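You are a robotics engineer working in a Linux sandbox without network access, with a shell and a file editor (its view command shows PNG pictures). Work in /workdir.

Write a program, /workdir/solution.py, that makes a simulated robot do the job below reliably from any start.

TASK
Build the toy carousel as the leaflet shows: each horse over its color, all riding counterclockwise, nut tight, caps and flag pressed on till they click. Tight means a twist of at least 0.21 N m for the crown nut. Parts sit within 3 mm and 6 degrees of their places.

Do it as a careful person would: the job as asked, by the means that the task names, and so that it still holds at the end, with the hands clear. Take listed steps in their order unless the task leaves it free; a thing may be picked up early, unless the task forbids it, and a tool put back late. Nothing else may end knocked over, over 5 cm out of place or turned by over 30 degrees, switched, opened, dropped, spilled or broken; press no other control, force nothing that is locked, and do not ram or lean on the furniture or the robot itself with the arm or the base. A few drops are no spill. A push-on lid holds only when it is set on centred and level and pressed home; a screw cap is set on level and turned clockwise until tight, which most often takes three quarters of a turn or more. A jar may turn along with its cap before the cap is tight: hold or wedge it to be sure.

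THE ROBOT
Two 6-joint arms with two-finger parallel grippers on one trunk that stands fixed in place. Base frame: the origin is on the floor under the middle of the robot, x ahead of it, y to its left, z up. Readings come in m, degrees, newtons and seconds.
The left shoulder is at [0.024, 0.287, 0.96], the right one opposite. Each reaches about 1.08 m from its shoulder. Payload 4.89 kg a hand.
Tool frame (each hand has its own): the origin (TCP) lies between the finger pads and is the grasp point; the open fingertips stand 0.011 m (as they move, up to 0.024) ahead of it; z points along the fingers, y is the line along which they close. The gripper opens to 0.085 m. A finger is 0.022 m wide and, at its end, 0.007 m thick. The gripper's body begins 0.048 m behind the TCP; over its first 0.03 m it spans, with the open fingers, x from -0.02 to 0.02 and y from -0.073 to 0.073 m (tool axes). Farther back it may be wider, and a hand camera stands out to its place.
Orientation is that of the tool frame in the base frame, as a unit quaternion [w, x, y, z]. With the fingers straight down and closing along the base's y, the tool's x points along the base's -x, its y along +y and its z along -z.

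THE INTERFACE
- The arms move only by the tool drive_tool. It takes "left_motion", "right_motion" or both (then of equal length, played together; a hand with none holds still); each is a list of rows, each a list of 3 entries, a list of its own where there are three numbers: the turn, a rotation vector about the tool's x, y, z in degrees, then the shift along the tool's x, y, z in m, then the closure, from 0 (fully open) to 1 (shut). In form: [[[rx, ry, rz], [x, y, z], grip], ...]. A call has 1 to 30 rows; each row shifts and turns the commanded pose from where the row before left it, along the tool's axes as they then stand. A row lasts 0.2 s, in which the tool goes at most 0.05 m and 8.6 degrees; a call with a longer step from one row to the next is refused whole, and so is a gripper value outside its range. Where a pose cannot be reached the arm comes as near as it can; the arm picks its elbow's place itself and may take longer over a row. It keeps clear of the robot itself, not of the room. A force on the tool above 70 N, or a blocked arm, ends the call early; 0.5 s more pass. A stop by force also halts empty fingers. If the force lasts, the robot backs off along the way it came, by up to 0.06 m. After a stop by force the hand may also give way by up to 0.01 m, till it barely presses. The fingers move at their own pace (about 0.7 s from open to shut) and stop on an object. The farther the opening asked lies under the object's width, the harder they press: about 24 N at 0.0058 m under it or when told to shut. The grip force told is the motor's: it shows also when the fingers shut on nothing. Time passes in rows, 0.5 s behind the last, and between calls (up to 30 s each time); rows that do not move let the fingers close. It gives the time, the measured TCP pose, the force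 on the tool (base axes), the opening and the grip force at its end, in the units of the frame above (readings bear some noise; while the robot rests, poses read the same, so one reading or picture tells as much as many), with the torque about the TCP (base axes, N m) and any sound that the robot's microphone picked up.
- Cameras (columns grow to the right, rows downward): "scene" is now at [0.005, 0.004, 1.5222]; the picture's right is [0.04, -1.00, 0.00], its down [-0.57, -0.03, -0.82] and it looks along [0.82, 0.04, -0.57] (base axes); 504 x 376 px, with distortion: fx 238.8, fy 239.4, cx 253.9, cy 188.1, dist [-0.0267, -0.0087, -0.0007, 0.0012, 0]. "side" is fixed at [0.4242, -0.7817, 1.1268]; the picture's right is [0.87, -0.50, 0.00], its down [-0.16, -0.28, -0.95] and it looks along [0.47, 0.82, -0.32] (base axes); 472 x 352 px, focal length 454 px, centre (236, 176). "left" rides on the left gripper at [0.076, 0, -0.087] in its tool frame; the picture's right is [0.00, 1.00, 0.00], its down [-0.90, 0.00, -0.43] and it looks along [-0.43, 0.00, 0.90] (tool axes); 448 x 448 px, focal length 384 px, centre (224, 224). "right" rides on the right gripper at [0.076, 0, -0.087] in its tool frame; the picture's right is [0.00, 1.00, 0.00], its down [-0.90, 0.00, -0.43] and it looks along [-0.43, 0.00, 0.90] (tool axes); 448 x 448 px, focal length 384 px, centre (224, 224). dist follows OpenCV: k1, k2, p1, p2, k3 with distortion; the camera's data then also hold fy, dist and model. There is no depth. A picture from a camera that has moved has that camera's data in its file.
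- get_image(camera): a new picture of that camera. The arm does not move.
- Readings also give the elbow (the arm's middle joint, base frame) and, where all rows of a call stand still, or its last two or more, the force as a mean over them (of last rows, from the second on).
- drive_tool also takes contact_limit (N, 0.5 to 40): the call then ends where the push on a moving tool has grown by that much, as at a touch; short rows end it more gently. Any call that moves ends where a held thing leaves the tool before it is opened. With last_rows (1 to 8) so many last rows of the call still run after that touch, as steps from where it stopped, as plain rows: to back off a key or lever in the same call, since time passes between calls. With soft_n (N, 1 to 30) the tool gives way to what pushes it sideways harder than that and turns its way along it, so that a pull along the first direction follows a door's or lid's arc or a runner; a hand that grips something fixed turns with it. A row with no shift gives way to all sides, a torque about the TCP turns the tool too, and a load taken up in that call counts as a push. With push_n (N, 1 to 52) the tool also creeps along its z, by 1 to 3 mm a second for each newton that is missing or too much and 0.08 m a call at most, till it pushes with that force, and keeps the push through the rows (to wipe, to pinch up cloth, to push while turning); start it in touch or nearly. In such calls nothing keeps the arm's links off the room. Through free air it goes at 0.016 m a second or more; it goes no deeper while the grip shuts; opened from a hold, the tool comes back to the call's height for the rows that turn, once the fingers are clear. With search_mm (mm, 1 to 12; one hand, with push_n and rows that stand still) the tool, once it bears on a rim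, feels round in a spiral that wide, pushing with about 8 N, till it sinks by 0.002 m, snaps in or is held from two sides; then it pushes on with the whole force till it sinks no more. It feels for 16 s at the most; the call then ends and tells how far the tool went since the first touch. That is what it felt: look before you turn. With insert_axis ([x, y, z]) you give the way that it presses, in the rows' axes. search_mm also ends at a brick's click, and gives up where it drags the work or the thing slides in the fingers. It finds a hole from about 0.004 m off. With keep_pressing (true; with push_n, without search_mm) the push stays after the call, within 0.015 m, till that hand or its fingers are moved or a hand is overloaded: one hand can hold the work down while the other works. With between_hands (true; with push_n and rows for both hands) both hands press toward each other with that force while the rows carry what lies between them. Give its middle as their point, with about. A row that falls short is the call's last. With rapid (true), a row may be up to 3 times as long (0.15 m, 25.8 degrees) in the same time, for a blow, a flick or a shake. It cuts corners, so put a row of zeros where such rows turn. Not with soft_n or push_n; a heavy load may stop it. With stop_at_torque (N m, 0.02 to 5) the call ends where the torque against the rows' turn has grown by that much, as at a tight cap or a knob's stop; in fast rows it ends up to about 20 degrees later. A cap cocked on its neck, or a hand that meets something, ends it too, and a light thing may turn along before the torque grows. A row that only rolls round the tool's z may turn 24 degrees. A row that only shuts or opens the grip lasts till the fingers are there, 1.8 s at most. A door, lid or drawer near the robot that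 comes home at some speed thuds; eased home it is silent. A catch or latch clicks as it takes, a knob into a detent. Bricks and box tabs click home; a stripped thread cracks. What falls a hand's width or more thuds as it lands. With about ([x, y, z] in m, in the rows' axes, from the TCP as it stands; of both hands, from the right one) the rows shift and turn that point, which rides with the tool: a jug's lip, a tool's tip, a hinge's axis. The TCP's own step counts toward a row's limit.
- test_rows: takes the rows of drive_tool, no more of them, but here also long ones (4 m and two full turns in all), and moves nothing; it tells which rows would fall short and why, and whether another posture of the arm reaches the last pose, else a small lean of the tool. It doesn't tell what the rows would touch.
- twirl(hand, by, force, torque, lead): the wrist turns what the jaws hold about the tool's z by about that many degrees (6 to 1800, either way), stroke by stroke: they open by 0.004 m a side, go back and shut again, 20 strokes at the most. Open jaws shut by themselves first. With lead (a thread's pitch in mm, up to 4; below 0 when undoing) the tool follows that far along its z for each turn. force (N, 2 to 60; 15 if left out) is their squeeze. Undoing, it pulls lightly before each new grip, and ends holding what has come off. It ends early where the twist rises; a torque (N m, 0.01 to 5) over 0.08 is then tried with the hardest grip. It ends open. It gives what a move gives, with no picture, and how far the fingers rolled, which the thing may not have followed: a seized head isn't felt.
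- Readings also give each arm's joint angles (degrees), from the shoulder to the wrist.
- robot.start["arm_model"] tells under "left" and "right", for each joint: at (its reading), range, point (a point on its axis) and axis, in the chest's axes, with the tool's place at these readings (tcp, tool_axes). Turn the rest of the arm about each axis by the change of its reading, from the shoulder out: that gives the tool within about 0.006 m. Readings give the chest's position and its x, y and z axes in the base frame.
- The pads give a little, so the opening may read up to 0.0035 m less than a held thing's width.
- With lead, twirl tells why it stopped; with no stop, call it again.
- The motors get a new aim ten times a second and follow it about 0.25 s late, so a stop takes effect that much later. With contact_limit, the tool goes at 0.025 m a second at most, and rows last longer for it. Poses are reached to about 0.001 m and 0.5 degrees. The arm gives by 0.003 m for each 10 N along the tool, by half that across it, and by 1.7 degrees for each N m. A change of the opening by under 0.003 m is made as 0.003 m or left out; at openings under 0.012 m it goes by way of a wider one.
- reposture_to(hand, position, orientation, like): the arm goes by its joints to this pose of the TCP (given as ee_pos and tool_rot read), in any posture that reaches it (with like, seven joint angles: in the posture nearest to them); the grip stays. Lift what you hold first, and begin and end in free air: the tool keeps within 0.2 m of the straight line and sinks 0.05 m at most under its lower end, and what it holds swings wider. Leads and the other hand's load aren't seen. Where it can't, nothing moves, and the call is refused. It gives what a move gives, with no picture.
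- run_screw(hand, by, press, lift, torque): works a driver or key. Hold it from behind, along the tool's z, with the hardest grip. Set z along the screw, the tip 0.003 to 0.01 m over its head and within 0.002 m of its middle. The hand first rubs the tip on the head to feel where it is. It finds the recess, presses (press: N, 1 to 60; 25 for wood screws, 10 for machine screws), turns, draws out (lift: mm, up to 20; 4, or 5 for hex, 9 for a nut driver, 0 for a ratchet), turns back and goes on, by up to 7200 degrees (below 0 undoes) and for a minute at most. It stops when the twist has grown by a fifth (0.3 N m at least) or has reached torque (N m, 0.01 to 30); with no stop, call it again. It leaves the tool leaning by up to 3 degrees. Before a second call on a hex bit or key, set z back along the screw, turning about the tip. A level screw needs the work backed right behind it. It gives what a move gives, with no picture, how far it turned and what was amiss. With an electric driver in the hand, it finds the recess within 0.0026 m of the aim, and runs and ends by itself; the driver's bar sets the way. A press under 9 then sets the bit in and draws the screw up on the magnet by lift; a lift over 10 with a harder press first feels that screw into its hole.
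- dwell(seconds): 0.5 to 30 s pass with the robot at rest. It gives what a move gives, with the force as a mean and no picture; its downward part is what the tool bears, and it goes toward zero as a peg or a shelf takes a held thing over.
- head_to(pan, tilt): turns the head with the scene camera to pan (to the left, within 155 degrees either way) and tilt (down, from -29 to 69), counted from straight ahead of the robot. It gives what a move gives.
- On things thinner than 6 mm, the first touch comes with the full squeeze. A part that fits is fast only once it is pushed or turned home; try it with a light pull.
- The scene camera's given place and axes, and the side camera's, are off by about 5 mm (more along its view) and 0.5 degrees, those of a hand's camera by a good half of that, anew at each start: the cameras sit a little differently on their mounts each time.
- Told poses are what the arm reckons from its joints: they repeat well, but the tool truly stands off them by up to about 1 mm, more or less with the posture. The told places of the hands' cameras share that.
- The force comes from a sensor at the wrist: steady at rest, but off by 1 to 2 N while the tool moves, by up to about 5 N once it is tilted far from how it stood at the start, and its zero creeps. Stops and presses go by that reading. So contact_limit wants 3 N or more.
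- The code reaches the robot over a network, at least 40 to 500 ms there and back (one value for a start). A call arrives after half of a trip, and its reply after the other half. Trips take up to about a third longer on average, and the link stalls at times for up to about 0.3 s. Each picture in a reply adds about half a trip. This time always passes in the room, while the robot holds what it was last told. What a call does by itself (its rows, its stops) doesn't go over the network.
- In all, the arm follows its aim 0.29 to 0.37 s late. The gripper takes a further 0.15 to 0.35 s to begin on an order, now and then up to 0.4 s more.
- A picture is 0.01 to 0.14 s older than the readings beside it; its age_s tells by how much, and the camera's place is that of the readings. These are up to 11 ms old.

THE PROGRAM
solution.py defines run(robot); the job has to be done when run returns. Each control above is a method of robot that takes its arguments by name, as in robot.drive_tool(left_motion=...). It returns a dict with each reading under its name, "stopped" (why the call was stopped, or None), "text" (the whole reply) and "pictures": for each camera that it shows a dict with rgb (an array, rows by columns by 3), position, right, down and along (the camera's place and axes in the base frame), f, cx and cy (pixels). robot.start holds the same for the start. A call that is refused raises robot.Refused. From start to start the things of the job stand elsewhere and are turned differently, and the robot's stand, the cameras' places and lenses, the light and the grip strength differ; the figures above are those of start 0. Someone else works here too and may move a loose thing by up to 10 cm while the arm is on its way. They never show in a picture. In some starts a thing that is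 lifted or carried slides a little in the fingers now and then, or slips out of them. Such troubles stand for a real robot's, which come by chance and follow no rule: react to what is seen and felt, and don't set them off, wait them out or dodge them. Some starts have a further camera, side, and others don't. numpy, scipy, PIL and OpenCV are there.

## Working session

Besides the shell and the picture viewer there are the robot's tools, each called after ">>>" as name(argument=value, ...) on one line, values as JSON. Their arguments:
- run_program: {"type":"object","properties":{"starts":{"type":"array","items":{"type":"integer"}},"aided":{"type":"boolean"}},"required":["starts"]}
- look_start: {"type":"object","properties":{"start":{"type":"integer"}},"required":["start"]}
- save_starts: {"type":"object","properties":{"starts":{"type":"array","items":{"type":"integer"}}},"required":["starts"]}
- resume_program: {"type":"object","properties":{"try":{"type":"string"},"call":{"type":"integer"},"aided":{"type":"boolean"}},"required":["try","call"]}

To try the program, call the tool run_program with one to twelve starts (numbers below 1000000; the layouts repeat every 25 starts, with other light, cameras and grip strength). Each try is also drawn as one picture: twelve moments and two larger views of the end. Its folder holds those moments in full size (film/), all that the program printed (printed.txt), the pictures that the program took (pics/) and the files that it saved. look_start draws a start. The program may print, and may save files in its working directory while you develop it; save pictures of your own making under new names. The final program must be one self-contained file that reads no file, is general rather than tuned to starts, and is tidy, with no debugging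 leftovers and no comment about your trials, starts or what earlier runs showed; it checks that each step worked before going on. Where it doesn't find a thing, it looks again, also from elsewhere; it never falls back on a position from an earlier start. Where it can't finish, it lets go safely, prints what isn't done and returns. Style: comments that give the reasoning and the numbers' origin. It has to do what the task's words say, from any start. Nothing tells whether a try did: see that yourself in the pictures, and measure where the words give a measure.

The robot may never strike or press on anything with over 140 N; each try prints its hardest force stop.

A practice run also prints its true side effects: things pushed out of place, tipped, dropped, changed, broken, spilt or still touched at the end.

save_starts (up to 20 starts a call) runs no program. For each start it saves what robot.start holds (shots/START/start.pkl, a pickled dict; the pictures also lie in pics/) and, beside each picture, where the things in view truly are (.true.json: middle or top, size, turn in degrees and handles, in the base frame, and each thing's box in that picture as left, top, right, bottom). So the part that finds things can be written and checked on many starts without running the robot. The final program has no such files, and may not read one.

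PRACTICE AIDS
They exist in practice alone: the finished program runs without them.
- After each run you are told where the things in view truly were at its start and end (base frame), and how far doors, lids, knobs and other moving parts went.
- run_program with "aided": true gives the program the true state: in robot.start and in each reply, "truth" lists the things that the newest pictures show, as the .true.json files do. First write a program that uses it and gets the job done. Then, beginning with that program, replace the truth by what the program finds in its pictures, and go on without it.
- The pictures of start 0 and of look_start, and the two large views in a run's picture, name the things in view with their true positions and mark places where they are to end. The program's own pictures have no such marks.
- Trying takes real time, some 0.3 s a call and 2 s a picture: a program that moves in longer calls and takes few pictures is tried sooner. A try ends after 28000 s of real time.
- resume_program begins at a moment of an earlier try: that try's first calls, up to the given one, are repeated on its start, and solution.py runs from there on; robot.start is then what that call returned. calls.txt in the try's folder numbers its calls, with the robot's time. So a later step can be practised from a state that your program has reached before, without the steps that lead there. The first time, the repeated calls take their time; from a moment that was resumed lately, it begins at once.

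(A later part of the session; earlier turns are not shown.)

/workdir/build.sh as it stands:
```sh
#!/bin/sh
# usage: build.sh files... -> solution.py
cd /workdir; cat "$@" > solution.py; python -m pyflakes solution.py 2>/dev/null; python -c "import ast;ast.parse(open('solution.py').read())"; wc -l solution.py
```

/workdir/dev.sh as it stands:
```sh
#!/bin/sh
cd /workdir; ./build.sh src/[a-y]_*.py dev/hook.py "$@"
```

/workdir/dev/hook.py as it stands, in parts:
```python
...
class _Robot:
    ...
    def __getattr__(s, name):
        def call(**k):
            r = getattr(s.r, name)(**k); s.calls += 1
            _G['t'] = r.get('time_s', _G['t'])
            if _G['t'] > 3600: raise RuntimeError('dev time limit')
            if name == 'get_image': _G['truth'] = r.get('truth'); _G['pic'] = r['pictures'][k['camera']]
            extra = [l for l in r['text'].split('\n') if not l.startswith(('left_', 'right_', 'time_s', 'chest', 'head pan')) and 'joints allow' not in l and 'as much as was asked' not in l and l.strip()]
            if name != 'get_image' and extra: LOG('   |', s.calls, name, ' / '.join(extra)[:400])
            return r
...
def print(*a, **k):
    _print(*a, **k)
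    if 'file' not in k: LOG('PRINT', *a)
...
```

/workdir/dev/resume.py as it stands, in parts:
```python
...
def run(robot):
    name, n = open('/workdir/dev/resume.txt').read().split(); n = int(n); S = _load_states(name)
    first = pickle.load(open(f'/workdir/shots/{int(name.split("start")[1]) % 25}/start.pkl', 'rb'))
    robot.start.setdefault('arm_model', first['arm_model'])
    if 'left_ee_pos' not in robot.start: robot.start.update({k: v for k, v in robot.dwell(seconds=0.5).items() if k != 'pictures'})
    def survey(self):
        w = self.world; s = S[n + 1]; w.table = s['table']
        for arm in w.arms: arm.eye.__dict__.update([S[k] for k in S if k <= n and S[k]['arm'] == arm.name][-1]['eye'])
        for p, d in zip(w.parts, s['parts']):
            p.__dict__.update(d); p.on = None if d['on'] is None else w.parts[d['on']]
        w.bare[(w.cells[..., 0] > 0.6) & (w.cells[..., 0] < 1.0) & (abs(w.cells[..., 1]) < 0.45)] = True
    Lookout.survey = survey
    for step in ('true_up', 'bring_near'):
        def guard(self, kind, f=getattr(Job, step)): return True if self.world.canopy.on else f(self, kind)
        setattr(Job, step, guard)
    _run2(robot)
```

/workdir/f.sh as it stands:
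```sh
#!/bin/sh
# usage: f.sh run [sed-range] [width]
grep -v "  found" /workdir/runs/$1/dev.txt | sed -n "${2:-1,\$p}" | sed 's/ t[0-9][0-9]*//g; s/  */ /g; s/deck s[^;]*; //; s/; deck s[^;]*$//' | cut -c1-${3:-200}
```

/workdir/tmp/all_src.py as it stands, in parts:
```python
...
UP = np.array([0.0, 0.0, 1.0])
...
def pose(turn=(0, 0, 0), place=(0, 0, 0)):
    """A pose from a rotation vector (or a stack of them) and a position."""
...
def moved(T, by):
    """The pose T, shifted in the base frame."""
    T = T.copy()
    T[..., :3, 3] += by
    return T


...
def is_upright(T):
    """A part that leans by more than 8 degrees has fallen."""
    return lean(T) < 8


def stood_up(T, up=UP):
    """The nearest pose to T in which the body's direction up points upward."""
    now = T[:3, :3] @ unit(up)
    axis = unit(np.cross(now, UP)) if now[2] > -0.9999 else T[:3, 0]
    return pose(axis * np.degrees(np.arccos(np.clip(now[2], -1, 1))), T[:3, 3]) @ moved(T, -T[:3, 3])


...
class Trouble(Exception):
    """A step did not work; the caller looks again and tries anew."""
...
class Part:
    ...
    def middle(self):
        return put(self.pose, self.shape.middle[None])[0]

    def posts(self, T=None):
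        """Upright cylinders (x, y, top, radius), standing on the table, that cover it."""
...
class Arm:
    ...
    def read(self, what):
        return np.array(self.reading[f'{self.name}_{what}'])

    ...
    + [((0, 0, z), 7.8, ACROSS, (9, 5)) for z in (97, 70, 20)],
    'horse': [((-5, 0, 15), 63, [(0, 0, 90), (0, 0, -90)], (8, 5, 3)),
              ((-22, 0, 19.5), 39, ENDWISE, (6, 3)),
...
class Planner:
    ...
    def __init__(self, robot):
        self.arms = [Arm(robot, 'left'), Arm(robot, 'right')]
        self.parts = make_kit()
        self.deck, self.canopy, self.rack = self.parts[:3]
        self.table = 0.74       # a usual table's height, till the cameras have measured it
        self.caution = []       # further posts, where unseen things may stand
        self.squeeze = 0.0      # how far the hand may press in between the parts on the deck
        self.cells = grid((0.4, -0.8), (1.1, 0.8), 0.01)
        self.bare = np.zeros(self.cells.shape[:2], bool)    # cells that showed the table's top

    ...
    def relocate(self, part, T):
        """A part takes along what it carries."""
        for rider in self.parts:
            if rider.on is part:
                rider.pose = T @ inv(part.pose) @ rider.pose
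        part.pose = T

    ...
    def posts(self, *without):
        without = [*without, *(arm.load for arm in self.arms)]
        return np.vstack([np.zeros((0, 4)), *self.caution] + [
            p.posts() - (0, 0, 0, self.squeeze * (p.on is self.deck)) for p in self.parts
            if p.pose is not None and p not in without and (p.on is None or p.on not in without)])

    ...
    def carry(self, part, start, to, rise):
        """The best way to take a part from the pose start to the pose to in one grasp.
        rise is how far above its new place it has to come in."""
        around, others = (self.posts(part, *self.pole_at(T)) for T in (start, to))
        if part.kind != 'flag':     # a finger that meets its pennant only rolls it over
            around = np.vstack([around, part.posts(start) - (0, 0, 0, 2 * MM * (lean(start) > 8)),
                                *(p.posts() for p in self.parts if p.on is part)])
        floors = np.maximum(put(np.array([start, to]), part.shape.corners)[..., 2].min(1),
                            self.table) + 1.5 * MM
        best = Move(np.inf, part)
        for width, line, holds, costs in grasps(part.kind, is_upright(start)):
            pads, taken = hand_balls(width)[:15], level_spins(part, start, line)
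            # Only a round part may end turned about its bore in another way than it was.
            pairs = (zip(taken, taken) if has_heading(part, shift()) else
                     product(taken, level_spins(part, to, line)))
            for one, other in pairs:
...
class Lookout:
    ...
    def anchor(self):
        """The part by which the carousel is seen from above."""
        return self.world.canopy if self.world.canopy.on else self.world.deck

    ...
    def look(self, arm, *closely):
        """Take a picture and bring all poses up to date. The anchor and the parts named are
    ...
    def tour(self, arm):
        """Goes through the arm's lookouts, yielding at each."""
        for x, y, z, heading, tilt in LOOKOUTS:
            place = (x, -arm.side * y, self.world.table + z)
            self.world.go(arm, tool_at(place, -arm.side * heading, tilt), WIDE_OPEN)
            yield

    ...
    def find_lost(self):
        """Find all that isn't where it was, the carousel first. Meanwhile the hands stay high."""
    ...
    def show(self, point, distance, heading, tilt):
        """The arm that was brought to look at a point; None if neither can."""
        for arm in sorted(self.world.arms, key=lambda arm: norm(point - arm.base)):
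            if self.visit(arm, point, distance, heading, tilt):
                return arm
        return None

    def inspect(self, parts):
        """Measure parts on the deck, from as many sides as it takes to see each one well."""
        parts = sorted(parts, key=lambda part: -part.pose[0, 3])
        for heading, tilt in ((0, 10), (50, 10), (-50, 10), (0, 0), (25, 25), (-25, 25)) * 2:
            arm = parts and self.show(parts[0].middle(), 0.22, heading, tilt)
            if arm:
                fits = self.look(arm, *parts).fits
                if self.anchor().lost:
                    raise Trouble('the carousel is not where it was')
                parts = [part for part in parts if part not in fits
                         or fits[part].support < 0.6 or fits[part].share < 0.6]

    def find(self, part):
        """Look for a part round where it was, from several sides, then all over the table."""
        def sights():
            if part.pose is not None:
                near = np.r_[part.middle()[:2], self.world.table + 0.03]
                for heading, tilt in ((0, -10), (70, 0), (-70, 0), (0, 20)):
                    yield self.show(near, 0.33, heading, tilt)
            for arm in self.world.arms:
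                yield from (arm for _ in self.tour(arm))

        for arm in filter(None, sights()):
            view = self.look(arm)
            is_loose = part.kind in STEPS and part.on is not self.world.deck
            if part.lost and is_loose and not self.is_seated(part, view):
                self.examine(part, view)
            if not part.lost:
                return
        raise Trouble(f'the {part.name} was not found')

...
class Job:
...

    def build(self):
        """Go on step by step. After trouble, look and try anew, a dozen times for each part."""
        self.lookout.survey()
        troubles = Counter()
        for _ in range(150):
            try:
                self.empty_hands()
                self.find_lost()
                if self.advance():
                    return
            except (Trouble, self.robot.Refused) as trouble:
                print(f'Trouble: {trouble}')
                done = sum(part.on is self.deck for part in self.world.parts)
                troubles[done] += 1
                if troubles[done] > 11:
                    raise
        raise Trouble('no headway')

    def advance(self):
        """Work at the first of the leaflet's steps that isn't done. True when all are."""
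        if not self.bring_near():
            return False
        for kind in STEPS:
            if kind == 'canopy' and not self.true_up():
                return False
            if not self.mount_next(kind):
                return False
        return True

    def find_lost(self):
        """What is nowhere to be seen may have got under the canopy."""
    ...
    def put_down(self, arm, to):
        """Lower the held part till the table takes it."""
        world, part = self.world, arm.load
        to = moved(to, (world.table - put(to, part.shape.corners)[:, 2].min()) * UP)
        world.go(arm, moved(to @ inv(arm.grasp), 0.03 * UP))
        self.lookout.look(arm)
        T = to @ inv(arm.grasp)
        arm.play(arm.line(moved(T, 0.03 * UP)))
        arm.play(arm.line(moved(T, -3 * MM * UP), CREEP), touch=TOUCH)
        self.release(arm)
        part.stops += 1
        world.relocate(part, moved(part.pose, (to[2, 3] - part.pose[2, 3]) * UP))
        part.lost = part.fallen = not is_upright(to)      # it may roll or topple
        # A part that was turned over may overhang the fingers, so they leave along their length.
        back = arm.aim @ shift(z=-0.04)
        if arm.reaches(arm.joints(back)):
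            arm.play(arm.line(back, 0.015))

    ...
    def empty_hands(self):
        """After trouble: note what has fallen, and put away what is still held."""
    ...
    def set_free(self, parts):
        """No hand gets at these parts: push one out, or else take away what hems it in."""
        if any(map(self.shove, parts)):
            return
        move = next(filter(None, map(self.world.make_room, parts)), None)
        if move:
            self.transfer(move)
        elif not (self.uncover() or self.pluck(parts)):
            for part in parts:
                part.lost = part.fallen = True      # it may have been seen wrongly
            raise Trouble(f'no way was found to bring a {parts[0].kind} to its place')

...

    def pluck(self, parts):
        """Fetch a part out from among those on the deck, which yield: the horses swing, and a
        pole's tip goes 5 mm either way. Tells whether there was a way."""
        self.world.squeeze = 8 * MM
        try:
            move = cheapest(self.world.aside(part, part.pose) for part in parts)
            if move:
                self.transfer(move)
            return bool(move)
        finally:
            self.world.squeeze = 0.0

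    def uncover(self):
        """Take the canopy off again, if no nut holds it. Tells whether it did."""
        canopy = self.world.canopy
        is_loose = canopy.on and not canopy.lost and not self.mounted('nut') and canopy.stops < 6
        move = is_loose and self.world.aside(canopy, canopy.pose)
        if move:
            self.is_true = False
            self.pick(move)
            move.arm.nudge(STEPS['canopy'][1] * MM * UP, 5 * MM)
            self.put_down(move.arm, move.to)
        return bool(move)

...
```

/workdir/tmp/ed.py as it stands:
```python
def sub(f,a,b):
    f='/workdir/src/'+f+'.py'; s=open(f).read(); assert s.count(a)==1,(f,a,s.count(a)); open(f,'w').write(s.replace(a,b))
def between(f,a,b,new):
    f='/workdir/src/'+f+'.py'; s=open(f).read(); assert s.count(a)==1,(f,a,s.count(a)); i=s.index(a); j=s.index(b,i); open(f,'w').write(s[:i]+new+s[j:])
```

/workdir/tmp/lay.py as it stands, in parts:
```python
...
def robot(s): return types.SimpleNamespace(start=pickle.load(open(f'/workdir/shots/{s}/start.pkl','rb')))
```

```bash
cd /workdir; cp -r src src_v6; cd tmp; cat > e1.py <<'EOF'
from ed import *
# 1: deeper turn-over hold
sub('e_plan',"'horse': [((-5, 0, 15), 63,","'horse': [((-5, 0, 27), 63,")
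# 2: no more plucking
sub('e_plan',"        self.squeeze = 0.0      # how far the hand may press in between the parts on the deck\n","")
sub('e_plan',"""            p.posts() - (0, 0, 0, self.squeeze * (p.on is self.deck)) for p in self.parts
            if p.pose is not None and p not in without and (p.on is None or p.on not in without)])""",
"""            p.posts() for p in self.parts
            if p.pose is not None and p not in without and (p.on is None or p.on not in without)])""")
between('g_job',"    def pluck(self, parts):","    def uncover(self):","")
sub('g_job',"elif not (self.uncover() or self.pluck(parts)):","elif not self.uncover():")
between('f_look',"    def inspect(self, parts):","    def find(self, part):",'''    def inspect(self, parts):
        """Measure parts on the deck, from as many sides as it takes to see each one well."""
        parts, misses = sorted(parts, key=lambda part: -part.pose[0, 3]), Counter()
        for heading, tilt in ((0, 10), (50, 10), (-50, 10), (0, 0), (25, 25), (-25, 25)) * 2:
            arm = parts and self.show(parts[0].middle(), 0.22, heading, tilt)
            if not arm:
                continue
            fits = self.look(arm, *parts).fits
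            if self.anchor().lost:
                raise Trouble('the carousel is not where it was')
            for part in [part for part in parts if part in fits and fits[part].share > 0.6]:
                misses[part] += fits[part].support < 0.3
                if fits[part].support > 0.6:
                    parts.remove(part)
                elif misses[part] == 4:
                    part.on, part.lost, part.fallen = None, True, True
                    raise Trouble(f'the {part.name} is no longer in its place')

    def review(self):
        """Look the whole table over, to notice what isn't where it was thought to be."""
        for arm in self.world.arms:
            for _ in self.tour(arm):
                self.look(arm)

''')
# 3, 6
between('g_job',"    def build(self):","    def advance(self):",'''    def build(self):
        """Go on step by step. After trouble, look and try anew, a dozen times for each part;
        every third time, the whole table is looked over first."""
        self.lookout.survey()
        troubles, is_stuck = Counter(), False
        for _ in range(150):
            try:
                self.empty_hands()
                if is_stuck:
                    is_stuck = False
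                    self.lookout.review()
                self.find_lost()
                if self.advance():
                    return
            except (Trouble, self.robot.Refused) as trouble:
                print(f'Trouble: {trouble}')
                done = sum(part.on is self.deck for part in self.world.parts)
                troubles[done] += 1
                is_stuck = troubles[done] % 3 == 0
                if troubles[done] > 11:
                    raise
        raise Trouble('no headway')

''')
# 4
sub('g_job',"""        world.relocate(part, moved(part.pose, (to[2, 3] - part.pose[2, 3]) * UP))
""","""        T = stood_up(part.pose) if is_upright(to) else part.pose
        world.relocate(part, moved(T, (to[2, 3] - T[2, 3]) * UP))
""")
EOF
python e1.py; cd ..; sed -i "s/; _wrap(Job, 'pluck'.*$//" dev/drops.py; sed -i 's/def guard(self, kind, f=getattr(Job, step)): return True if self.world.canopy.on else f(self, kind)/def guard(self, f=getattr(Job, step)): return True if self.world.canopy.on else f(self)/' dev/resume.py; ./dev.sh dev/drops.py; cat tmp/dat.py | head -40
```

```text
2431 solution.py
import pickle,sys,types,glob,time
sys.path.insert(0,'/workdir/tmp'); import lay
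import numpy as np,cv2
SRC=sorted(glob.glob('/workdir/src/[a-y]_*.py'))
open('/workdir/tmp/all_src.py','w').write(''.join(open(f).read() for f in SRC))
exec(compile(open('/workdir/tmp/all_src.py').read(),'/workdir/tmp/all_src.py','exec'))
np.set_printoptions(precision=2,suppress=True,linewidth=170)
def load(s,run='009'):
    L=pickle.load(open(f'/workdir/runs/{run}_start{s}/log.pkl','rb'))
    eyes={h:Eye() for h in('left','right')}
    for e in L:
        p=e['pic']; p['rgb']=cv2.imdecode(p['png'],1)[:,:,::-1]; e['view']=v=View(p,eyes[e['arm']],e['width']); v.eye.note(e['tool'],v.told)
    for h in eyes:
        eyes[h].learn_table([e for e in L if e['arm']==h][1]['view'].rgb)
    return L,eyes
def montage(ims,cols,out='/workdir/tmp/a.png',scale=1,rot=True):
    ims=[np.clip(i,0,255).astype(np.uint8) for i in ims]; ims=[np.dstack([i]*3) if i.ndim==2 else i for i in ims]
    ims=[cv2.resize(i[::-1,::-1,::-1] if rot else i[:,:,::-1],None,fx=scale,fy=scale,interpolation=cv2.INTER_AREA if scale<1 else cv2.INTER_CUBIC) for i in ims]
    while len(ims)%cols: ims.append(np.zeros_like(ims[0]))
    cv2.imwrite(out,np.vstack([np.hstack(ims[i:i+cols]) for i in range(0,len(ims),cols)]))
RGB=dict(table=(150,190,150),white=(255,255,255),wood=(190,140,80),yellow=(255,230,0),red=(220,0,0),pink=(255,120,200),blue=(0,60,255),green=(0,130,0),dark=(40,40,40))
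def labelled(v):
    return v.odds@np.array([RGB[c] for c in PALETTE],float)+(1-v.odds.sum(-1))[...,None]*(0,255,255)
def drawn(v,shape,T,others=(),size=400,pad=14):
    o=Outline(v,shape,T,list(others),2.5); c=v.project(put(T,shape.corners)); lo,hi=np.maximum(c.min(0),0)-pad,np.minimum(c.max(0),447)+pad; m=(lo+hi)/2; k=size/(hi-lo).max()
    A=np.array([[k,0,size/2-k*m[0]],[0,k,size/2-k*m[1]]]); im=cv2.warpAffine(v.rgb,A,(size,size),flags=cv2.INTER_CUBIC).clip(0,255).astype(np.uint8)
    for p,f,w in zip(o.expected,o.found,o.clear):
        p=(p*k+A[:,2]); f=f*k+A[:,2]; good=w>0.5 and norm(p-f)<1.5*k
        cv2.circle(im,tuple((p*16).astype(int)),20,(0,255,255) if good else (255,0,255),-1,cv2.LINE_AA,4)
    return im
def states(run):
    f=open(glob.glob(f'/workdir/runs/*{run}')[-1]+'/states.pkl','rb'); S={}
    while True:
        try: s=pickle.load(f)
        except Exception: return S
        S[s['n']]=s
def restore(s):
    """-> world, lookout, arm, view as they were before that look"""
    r=lay.robot(0); w=Planner(r); lo=Lookout(r,w); arm=w.arms[s['arm']=='right']; arm.eye.__dict__.update(s['eye']); w.table=s['table']
    for p,d in zip(w.parts,s['parts']):
```

```bash
cd /workdir; cat > tmp/ins.py <<'EOF'
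import glob,re,sys
for d in sorted(glob.glob('/workdir/runs/01[6-9]*')+glob.glob('/workdir/runs/02*')):
    try: L=open(d+'/dev.txt').read().split('\n')
    except Exception: continue
    for i,l in enumerate(L):
        if 'TRUE UP' in l:
            j=i-1; out=[]
            while j>0 and ('look#' in L[j] or 'SET RIGHT' in L[j]):
                out+= [(n[0],s,h) for n,s,h in re.findall(r'(\w+) horse s(\d\.\d\d) h(\d\.\d\d)',L[j]) if float(h)>0.6 and float(s)<0.6]; j-=1
            if out: print(d[-11:],l.strip(),i-j-1,' '.join('%s%s'%(n,s) for n,s,h in out))
EOF
python tmp/ins.py
cd tmp; export OMP_NUM_THREADS=1; (timeout 560 python mock.py drop:horse 0 7 v > m1.txt 2>&1 &) ; sleep 3; timeout 560 python mock.py drop:horse 7 14 v > m2.txt 2>&1; sleep 5; cat m1.txt m2.txt
```

```text
022_start62 1634.7 TRUE UP False 16 g0.08 g0.07 g0.17 g0.12 g0.11 g0.10 g0.08 g0.07 g0.18 g0.13 g0.11 g0.13
022_start62 1714.8 TRUE UP True 12 g0.09 g0.05 g0.18 g0.14 g0.07 g0.22 g0.09 g0.05 g0.22 g0.12 g0.09 g0.19
022_start62 1876.8 TRUE UP False 15 g0.09 g0.05 g0.23 g0.14 g0.07 g0.21 g0.09 g0.06 g0.22 g0.15 g0.08 g0.16
022_start62 1958.6 TRUE UP True 12 g0.08 g0.05 g0.23 g0.15 g0.08 g0.23 g0.09 g0.06 g0.23 g0.14 g0.07 g0.18
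0 0 OK  deck [0.8  0.08] -> [0. 0.] t591 cpu33 DROP(0.69,-0.03,l0,h-134) fla~:l12 []
1 0 OK  deck [0.79 0.06] -> [0. 0.] t641 cpu54 DROP(0.80,-0.24,l90,h69) hor~:r9 hor~:r18 fla~:l12 []
2 0 OK  deck [0.85 0.04] -> [0. 0.] t654 cpu56 hor~:r6 DROP(0.80,0.16,l90,h80) hor~:l18 fla~:l14 []
3 0 OK  deck [0.81 0.09] -> [0. 0.] t643 cpu63 DROP(0.93,0.12,l0,h97) hor~:r6 fla~:l12 fla~:r12 []
4 0 OK  deck [ 0.84 -0.03] -> [0. 0.] t636 cpu61 DROP(0.95,-0.15,l0,h-136) hor~:r6 hor~:r7 fla~:l12 []
5 0 OK  deck [ 0.82 -0.01] -> [0. 0.] t619 cpu41 DROP(0.85,-0.32,l90,h-76) hor~:r20 fla~:l12 []
6 0 OK  deck [ 0.83 -0.02] -> [0. 0.] t676 cpu67 DROP(0.69,0.04,l90,h20) hor~:l19 hor~:l18 fla~:l13 []
drop:horse 7 of 7
7 0 OK  deck [0.85 0.01] -> [-0.01  0.01] t673 cpu78 dec:l0 hor~:r6 DROP(0.67,-0.08,l90,h38) hor~:r19 hor~:l18 fla~:l12 []
8 0 OK  deck [0.81 0.08] -> [0. 0.] t583 cpu31 DROP(0.84,-0.06,l0,h-125) fla~:l14 []
9 0 OK  deck [0.82 0.06] -> [0. 0.] t642 cpu57 DROP(0.80,-0.12,l90,h162) hor~:r6 hor~:r18 fla~:l13 []
10 0 OK  deck [0.81 0.02] -> [0. 0.] t637 cpu54 DROP(0.85,-0.16,l90,h-171) hor~:r7 hor~:r19 fla~:r13 []
11 0 OK  deck [ 0.81 -0.02] -> [0. 0.] t608 cpu62 DROP(0.75,-0.42,l0,h-99) fla~:l15 fla~:l15 []
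12 0 OK  deck [ 0.87 -0.1 ] -> [0. 0.] t598 cpu56 hor~:r9 DROP(0.65,-0.03,l0,h90) fla~:l13 []
13 0 OK  deck [ 0.87 -0.04] -> [-0.02 -0.  ] t676 cpu49 dec:r0 DROP(0.96,-0.22,l90,h38) hor~:r21 hor~:l17 fla~:l14 []
drop:horse 7 of 7
```

```bash
cd /workdir; grep -nE "look#(5[89]|6[0-9]) |PLAN|PRINT|tumbled|PUT" runs/020_start54/dev.txt | cut -c1-170 | sed -n 1,75p | tail -50; ls shots | tr '\n' ' '
```

```text
20:  91.2 PLAN column None left cost 1.3  tilt 22/23 0.3s
29: 144.8 PLAN pole green right cost 0.8  tilt 15/15 0.8s
36: 182.6 PLAN pole yellow right cost 0.2  tilt 0/0 0.7s
43: 212.7 PLAN pole white right cost 0.5  tilt 8/8 0.6s
50: 244.7 PLAN pole blue right cost 0.2  tilt 0/0 0.3s
57: 277.2 PLAN pole pink right cost 0.2  tilt 0/0 0.2s
64: 307.8 PLAN yellow horse yellow right cost 2.4  tilt 22/23 1.2s
77: 370.2 PLAN blue horse blue right cost 2.1  tilt 22/23 1.6s
85: 416.3 PLAN pink horse pink right cost 2.2  tilt 23/23 1.7s
90: 448.2 PRINT Trouble: the pink horse slipped out of the fingers
94: 479.1 PLAN green horse green right cost 6.2 relay tilt 0/0 9.1s
98: 522.3   PUT DOWN green horse [659.8 -90.5 739.1]
100: 524.9 PRINT Trouble: the green horse slipped out of the fingers
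104: 554.3 PLAN green horse green right cost 18.9 relay tilt 0/0 6.5s
108: 596.9   PUT DOWN green horse [630.8 -75.4 747.1]
112: 617.1   look#58 r c239 0.4s deck s1.00 h0.86 n167 d[-0.1 -0.2 -0.3] l0.0 E[-0.9 -0.2 -1.1] t0 y0 ; canopy s0.17 h0.54 n7 d[0. 0. 0.] l0.0 E[-0.5  2.6 -1.2] t0
114: 635.1 PLAN green horse green right cost 16.8 relay tilt 53/38 6.4s
115: 670.3   look#62 r c248 0.4s deck s0.00 h0.00 n0 d[0. 0. 0.] l0.0 E[-0.9 -0.2 -1.1] t0 y0 ; green horse s0.92 h0.92 n258 d[-0.1 -0.2  0. ] l90.1 E[-0.3 -0.1 -0.7] t90
118: 678.0   PUT DOWN green horse [660.2 -89.6 739.1]
119: 684.4 PRINT Trouble: the green horse slipped out of the fingers
121: 695.5   look#63 r c258 0.3s deck s1.00 h0.88 n165 d[-0.1  0.4 -0. ] l0.0 E[-1.   0.2 -1.1] t0 y1
123: 713.3 PLAN green horse green right cost 17.1 relay tilt 53/38 5.7s
124: 748.2   look#67 r c267 0.4s deck s0.17 h0.02 n2 d[0. 0. 0.] l0.0 E[-1.   0.2 -1.1] t0 y1 ; green horse s0.91 h0.91 n249 d[-0.5 -0.1  0. ] l90.3 E[-0.5 -0.4 -0.9] t90
127: 755.7   PUT DOWN green horse [660.3 -89.6 739.1]
128: 762.0 PRINT Trouble: the green horse slipped out of the fingers
130: 773.9   look#68 r c277 0.3s deck s1.00 h0.86 n165 d[-0.1 -0.1 -0.1] l0.0 E[-1.   0.1 -1.1] t0 y0
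132: 791.7 PLAN green horse green right cost 17.2 relay tilt 45/45 5.9s
136: 833.6   PUT DOWN green horse [660.2 -89.5 739.8]
139: 849.7 PLAN green horse green left cost 2.5  tilt 22/23 0.4s
147: 900.1 PLAN white horse white right cost 6.5 relay tilt 8/8 7.1s
150: 927.3   PUT DOWN white horse [659.9 -90.5 739.8]
153: 941.5 PLAN white horse white left cost 1.9  tilt 22/23 0.4s
160: 988.1 PLAN pink horse pink right cost 7.7 relay tilt 28/8 6.9s
163:1014.6   PUT DOWN pink horse [660.5 -89.9 739.8]
166:1028.4 PLAN pink horse pink right cost 2.0  tilt 22/23 0.3s
176:1080.4 PLAN cap green right cost 4.5  tilt 15/15 2.0s
188:1123.2 PLAN cap yellow right cost 2.3  tilt 15/15 1.7s
201:1164.3 PLAN cap white right cost 5.7  tilt 22/22 1.5s
214:1209.3 PLAN cap blue right cost 3.6  tilt 22/23 0.9s
226:1249.5 PLAN cap pink left cost 4.6  tilt 22/23 0.7s
248:1349.7 PLAN canopy None left cost 0.7  tilt 15/15 0.3s
256:1399.6 PLAN nut None left cost 4.1  tilt 8/8 0.5s
286:1657.5 PLAN flag None left cost 29.0 relay tilt 40/52 20.6s
289:1697.8   PUT DOWN flag [655.8 127.  741.5]
292:1713.4 PLAN flag None right cost 1.7  tilt 7/7 0.3s
0 1 10 11 12 13 14 15 16 17 18 19 2 20 21 22 23 24 3 4 5 6 7 8 9 
```

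```bash
cd /workdir; sed -n 112,117p runs/020_start54/dev.txt | cut -c1-120; sed -n 236,250p runs/020_start54/calls.txt | cut -c1-120; sed -i "s/if _G\['t'\] > 3600/if _G['t'] > _G.get('limit', 3600)/" dev/hook.py; sed -i "s/name, n = open('\/workdir\/dev\/resume.txt').read().split(); n = int(n)/name, n, limit = open('\/workdir\/dev\/resume.txt').read().split(); _G['limit'] = float(limit); n = int(n)/" dev/resume.py; echo "020_start54 61 900" > dev/resume.txt; ./dev.sh dev/resume.py
```

```text
 617.1   look#58 r c239 0.4s deck s1.00 h0.86 n167 d[-0.1 -0.2 -0.3] l0.0 E[-0.9 -0.2 -1.1] t0 y0 ; canopy s0.17 h0.54 n
 635.1   found#61 green horse [631.8 -74.9 747.3] lean 90  E[-0.1  0.1 -0.7] t90 y1
 635.1 PLAN green horse green right cost 16.8 relay tilt 53/38 6.4s
 670.3   look#62 r c248 0.4s deck s0.00 h0.00 n0 d[0. 0. 0.] l0.0 E[-0.9 -0.2 -1.1] t0 y0 ; green horse s0.92 h0.92 n258
 675.7     down5 free h -21.3 xy-entry [-140.6  -69.9] xy-seat [-141.2  -70.5] F [ 1.  -0.6 -0.2]
 678.0   picked w62.1
236 612.8 s drive_tool
237 614.4 s drive_tool
238 617.1 s drive_tool
239 617.4 s get_image
240 626.0 s drive_tool
241 626.3 s get_image
242 629.7 s drive_tool
243 630.1 s get_image
244 635.1 s drive_tool
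245 635.4 s get_image
246 667.0 s drive_tool
247 670.3 s drive_tool
248 670.6 s get_image
249 672.8 s drive_tool
250 675.7 s drive_tool
2431 solution.py
```

>>> resume_program(try="runs/020_start54", call=245, aided=true)

```text
start 54: the program crashed; ended at 902 s after 92 calls; force stops 0; side effects: cs pink is still touched; picture: runs/023_start54/film.png
truly, at the start (base frame, m): carousel deck middle [0.843, -0.028, 0.843], turned -110.0 degrees; center column middle [0.672, 0.182, 0.792], turned -110.0 degrees; horse pole middle [0.892, -0.226, 0.799], turned -178.0 degrees; carousel horse middle [0.759, -0.3, 0.772], turned -110.0 degrees; horse pole middle [0.894, -0.273, 0.799], turned -178.0 degrees; carousel horse middle [0.82, -0.234, 0.772], turned -60.0 degrees; horse pole middle [0.895, -0.321, 0.799], turned -178.0 degrees; carousel horse middle [0.683, -0.303, 0.772], turned 132.0 degrees; horse pole middle [0.897, -0.369, 0.799], turned -178.0 degrees; carousel horse middle [0.814, -0.479, 0.772], turned -82.0 degrees; horse pole middle [0.899, -0.417, 0.799], turned -178.0 degrees; carousel horse middle [0.957, -0.25, 0.772], turned 78.0 degrees; striped canopy middle [0.852, 0.266, 0.768], turned 158.0 degrees; pole cap middle [0.743, -0.391, 0.748], turned -71.0 degrees; pole cap middle [0.674, -0.384, 0.748], turned 112.0 degrees; pole cap middle [0.68, -0.204, 0.748], turned 75.0 degrees
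truly, at the end (base frame, m): carousel deck middle [0.843, -0.028, 0.843], turned -110.0 degrees; center column middle [0.842, -0.029, 0.822], turned -111.0 degrees; horse pole middle [0.912, -0.007, 0.804], turned -113.0 degrees; carousel horse middle [0.774, -0.005, 0.816], turned -110.0 degrees; horse pole middle [0.885, -0.087, 0.804], turned -175.0 degrees; carousel horse middle [0.799, -0.086, 0.816], turned -38.0 degrees; horse pole middle [0.844, 0.044, 0.804], turned -122.0 degrees; carousel horse middle [0.886, -0.087, 0.817], turned 34.0 degrees; horse pole middle [0.775, -0.004, 0.804], turned -149.0 degrees; carousel horse middle [0.912, -0.007, 0.816], turned 107.0 degrees; horse pole middle [0.799, -0.086, 0.804], turned -148.0 degrees; carousel horse middle [0.844, 0.044, 0.816], turned 178.0 degrees; striped canopy middle [0.852, 0.266, 0.768], turned 158.0 degrees; pole cap middle [0.743, -0.391, 0.748], turned -71.0 degrees; pole cap middle [0.674, -0.384, 0.748], turned 112.0 degrees; pole cap middle [0.68, -0.204, 0.748], turned 75.0 degrees
Traceback (most recent call last):
  File "solution.py", line 2431, in run
    _run2(robot)
    ~~~~~^^^^^^^
  File "solution.py", line 2402, in run
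    _G['robot'] = r = _Robot(robot); _run(r); LOG('END cpu %.0f' % _time.process_time())
                                     ~~~~^^^
  File "solution.py", line 2328, in run
    job.build()
    ~~~~~~~~~^^
  File "solution.py", line 1823, in build
    if self.advance():
       ~~~~~~~~~~~~^^
  File "solution.py", line 1841, in advance
    if not self.mount_next(kind):
           ~~~~~~~~~~~~~~~^^^^^^
  File "solution.py", line 1996, in mount_next
    self.insert(move.arm, move.to)
    ~~~~~~~~~~~^^^^^^^^^^^^^^^^^^^
  File "solution.py", line 2105, in insert
    if self.lower(arm, to, entry, tool):
       ~~~~~~~~~~^^^^^^^^^^^^^^^^^^^^^^
  File "solution.py", line 2344, in g
    t = _time.process_time(); r = f(self, *a, **k)
                                  ~^^^^^^^^^^^^^^^
  File "solution.py", line 2135, in lower
    arm.nudge(-(arm.height(seat) + 2 * MM) * UP, CREEP, limit + 4 * (depth > 0.03))
    ~~~~~~~~~^^^^^^^^^^^^^^^^^^^^^^^^^^^^^^^^^^^^^^^^^^^^^^^^^^^^^^^^^^^^^^^^^^^^^^
  File "solution.py", line 589, in nudge
    return self.play(self.line(moved(self.aim, by), step), touch=touch)
           ~~~~~~~~~^^^^^^^^^^^^^^^^^^^^^^^^^^^^^^^^^^^^^^^^^^^^^^^^^^^
  File "solution.py", line 2344, in g
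    t = _time.process_time(); r = f(self, *a, **k)
                                  ~^^^^^^^^^^^^^^^
  File "solution.py", line 562, in play
    stop = self.note(self.robot.drive_tool(
                     ~~~~~~~~~~~~~~~~~~~~~^
  File "solution.py", line 2360, in call
    if _G['t'] > _G.get('limit', 3600): raise RuntimeError('dev time limit')
                                        ^^^^^^^^^^^^^^^^^^^^^^^^^^^^^^^^^^^^
RuntimeError: dev time limit
```

```bash
cd /workdir; ./f.sh 023_start54 '1,$p' 170 | grep -v down
```

```text
 0.0 PLAN green horse green right cost 18.1 relay tilt 38/53 8.2s
 648.3 look#1 r c3 0.6s green horse s0.93 h1.00 n307 d[-0.4 -0.1 0. ] l90.1 E[-0.5 0.1 -0.7] y1
 656.3 picked w63.2
 656.3 PUT DOWN green horse [660.2 -89.6 739.1]
 662.8 look#2 r c8 0.7s *green horse s0.89 h0.93 n287 d[ 0.1 -0.1 -0.4] l0.2 E[-0.1 0.3 -0.1] y-0 
 669.7 touch z 770.0 F [-4.7 -0.7 2.5]
 672.9 PLAN green horse green left cost 2.5 tilt 23/23 0.4s
 685.6 look#3 l c16 0.5s green horse s0.99 h1.00 n203 d[-0.7 0.2 0.7] l0.0 E[-0.7 0.1 0.4] y-0
 692.9 picked w15.9
 701.7 look#4 l c22 0.8s *green horse s0.96 h1.00 n135 d[ 0.7 0.2 -0.4] l0.3 E[-1. -0.6 -0.2] y-1 ; pole@green s0.98 h1.00 n62 d[ 0.1 -1.1 -0.5] l0.8 E[-0.7 -1.1 -0.2]
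 723.2 look#5 l c30 0.7s green horse s0.98 h1.00 n103 d[ 0.3 -0.2 0.3] l0.1 E[-0.9 -1.2 0.5] y-0
 723.2 PLAN white horse white right cost 6.5 relay tilt 8/8 8.8s
 745.8 look#6 r c34 0.6s white horse s0.96 h1.00 n358 d[-0.2 -0. -0.7] l0.0 E[-0.4 0.6 -0.3] y0
 753.3 picked w15.9
 753.3 PUT DOWN white horse [659.9 -90.5 739.8]
 758.6 look#7 r c39 0.6s *white horse s0.88 h0.76 n292 d[ 0.4 0.1 -0.5] l0.5 E[-0.9 0. -0.2] y0 
 765.4 touch z 785.4 F [ 0. -0.6 0.9]
 768.9 PLAN white horse white left cost 1.9 tilt 23/23 0.6s
 781.0 look#8 l c47 0.5s white horse s0.99 h1.00 n200 d[-1.1 -0.4 0.7] l0.0 E[-0.8 -0.2 0.4] y0
 788.1 picked w15.9
 794.5 look#9 l c52 0.9s *white horse s0.88 h1.00 n136 d[ 0.5 0.2 -0.8] l0.2 E[-1.2 -0.7 -0.2] y-0 ; pole@white s0.88 h1.00 n66 d[ 0.5 -0.5 -0.4] l0.8 E[-0.8 -0. 0. ]
 820.6 look#10 l c63 0.7s white horse s0.97 h1.00 n106 d[ 0.3 0.5 -0.1] l0.3 E[-0.5 -0.2 0.3] y-1
 820.6 PLAN pink horse pink right cost 7.7 relay tilt 28/8 9.0s
 842.6 look#11 r c67 0.7s pink horse s0.91 h1.00 n213 d[ 0. -0. -0.7] l22.2 E[-0.2 0.3 0.4] y0
 849.9 picked w15.9
 849.9 PUT DOWN pink horse [660.5 -89.9 739.8]
 854.2 look#12 r c72 0.6s *pink horse s0.98 h0.98 n186 d[ 0.1 -0.1 -0.1] l0.1 E[ 0.2 0.1 -0.2] y-0 
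 861.0 touch z 786.0 F [-0.8 -0.4 1.2]
 864.2 PLAN pink horse pink right cost 2.0 tilt 22/22 0.4s
 868.9 look#13 r c80 0.6s pink horse s0.99 h1.00 n203 d[0.3 0.1 0. ] l0.0 E[ 0.3 0.6 -0.3] y-0
 876.5 picked w15.9
 881.1 look#14 r c85 0.8s *pink horse s0.98 h1.00 n136 d[ 0. -0.1 -0.8] l0.4 E[ 0.2 0.2 -0.4] y0 ; pole@pink s0.87 h1.00 n69 d[ 1.3 -0.4 0.3] l1.5 E[ 0.5 1.2 -0.4]
```

```bash
cd /workdir; ./build.sh src/[a-y]_*.py; cat > tmp/lint.py <<'EOF'
import ast,re,collections,builtins,symtable
s=open('/workdir/solution.py').read(); t=ast.parse(s)
for i,l in enumerate(s.split('\n'),1):
    if len(l)>100: print('long',i,len(l))
    if l!=l.rstrip(): print('trailing',i)
words=collections.Counter()
for n in ast.walk(t):
    if isinstance(n,ast.Name) and isinstance(n.ctx,ast.Load): words[n.id]+=1
    if isinstance(n,ast.Attribute) and isinstance(n.ctx,ast.Load): words[n.attr]+=1
for n in ast.walk(t):
    if isinstance(n,(ast.FunctionDef,ast.ClassDef)) and not words[n.name] and not n.name.startswith('__'): print('unused def',n.name)
    if isinstance(n,ast.Attribute) and isinstance(n.ctx,ast.Store) and not words[n.attr]: print('unused attr',n.attr)
    if isinstance(n,ast.alias) and not words[(n.asname or n.name)]: print('unused import',n.name)
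    if isinstance(n,ast.FunctionDef):
        st={m.id for m in ast.walk(n) if isinstance(m,ast.Name) and isinstance(m.ctx,ast.Store)}|{a.arg for a in n.args.args}
        ld={m.id for m in ast.walk(n) if isinstance(m,ast.Name) and isinstance(m.ctx,ast.Load)}
        u=st-ld-{'_','self'}
        if u: print('unused local',n.name,u)
for n in t.body:
    if isinstance(n,ast.Assign):
        for m in ast.walk(n):
            if isinstance(m,ast.Name) and isinstance(m.ctx,ast.Store) and not words[m.id]: print('unused global',m.id)
top=symtable.symtable(s,'s','exec'); G={x.get_name() for x in top.get_symbols() if x.is_assigned() or x.is_imported() or x.is_namespace()}|set(dir(builtins))
def walk(tb):
    for x in tb.get_symbols():
        if x.is_global() and x.is_referenced() and x.get_name() not in G: print('undefined',tb.get_name(),x.get_name())
    for c in tb.get_children(): walk(c)
walk(top)
EOF
python tmp/lint.py; head -c 600 solution.py
```

```text
2331 solution.py
long 91 101
unused def run
unused local edges {'eye'}
from collections import Counter
from functools import cached_property
from itertools import islice, product

import cv2
import numpy as np
from scipy.ndimage import gaussian_filter1d
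from scipy.spatial.transform import Rotation

MM = 1e-3
UP = np.array([0.0, 0.0, 1.0])


# ---------------------------------------------------------------------------------------
# Poses are 4 x 4 matrices (or stacks of them), lengths metres, angles degrees.
# ---------------------------------------------------------------------------------------

def pose(turn=(0, 0, 0), place=(0, 0, 0)):
    """A pose from a rot
```

```bash
cd /workdir/tmp; cat > e2.py <<'EOF'
from ed import *
sub('a_geom',"from collections import Counter\n",'''"""Builds the toy carousel: column, poles, horses, caps, canopy, crown nut and flag.

The hand cameras find the parts by fitting their shapes to the pictures. For each part a hand
and a grasp are planned that suit both its place on the table and its seat; where there is
none, the part is first set down in between. Over the seat, pin and held part are measured in
one picture, and the last millimetres are done by feel. After each step the program looks
again, and goes on from whatever it then finds.
"""

from collections import Counter
''')
sub('a_geom',"""    return pose(axis * np.degrees(np.arccos(np.clip(now[2], -1, 1))), T[:3, 3]) @ moved(T, -T[:3, 3])
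""","""    angle = np.degrees(np.arccos(np.clip(now[2], -1, 1)))
    return pose(axis * angle, T[:3, 3]) @ moved(T, -T[:3, 3])
""")
EOF
python e2.py; cd ..; ./dev.sh
```

```text
2415 solution.py
```

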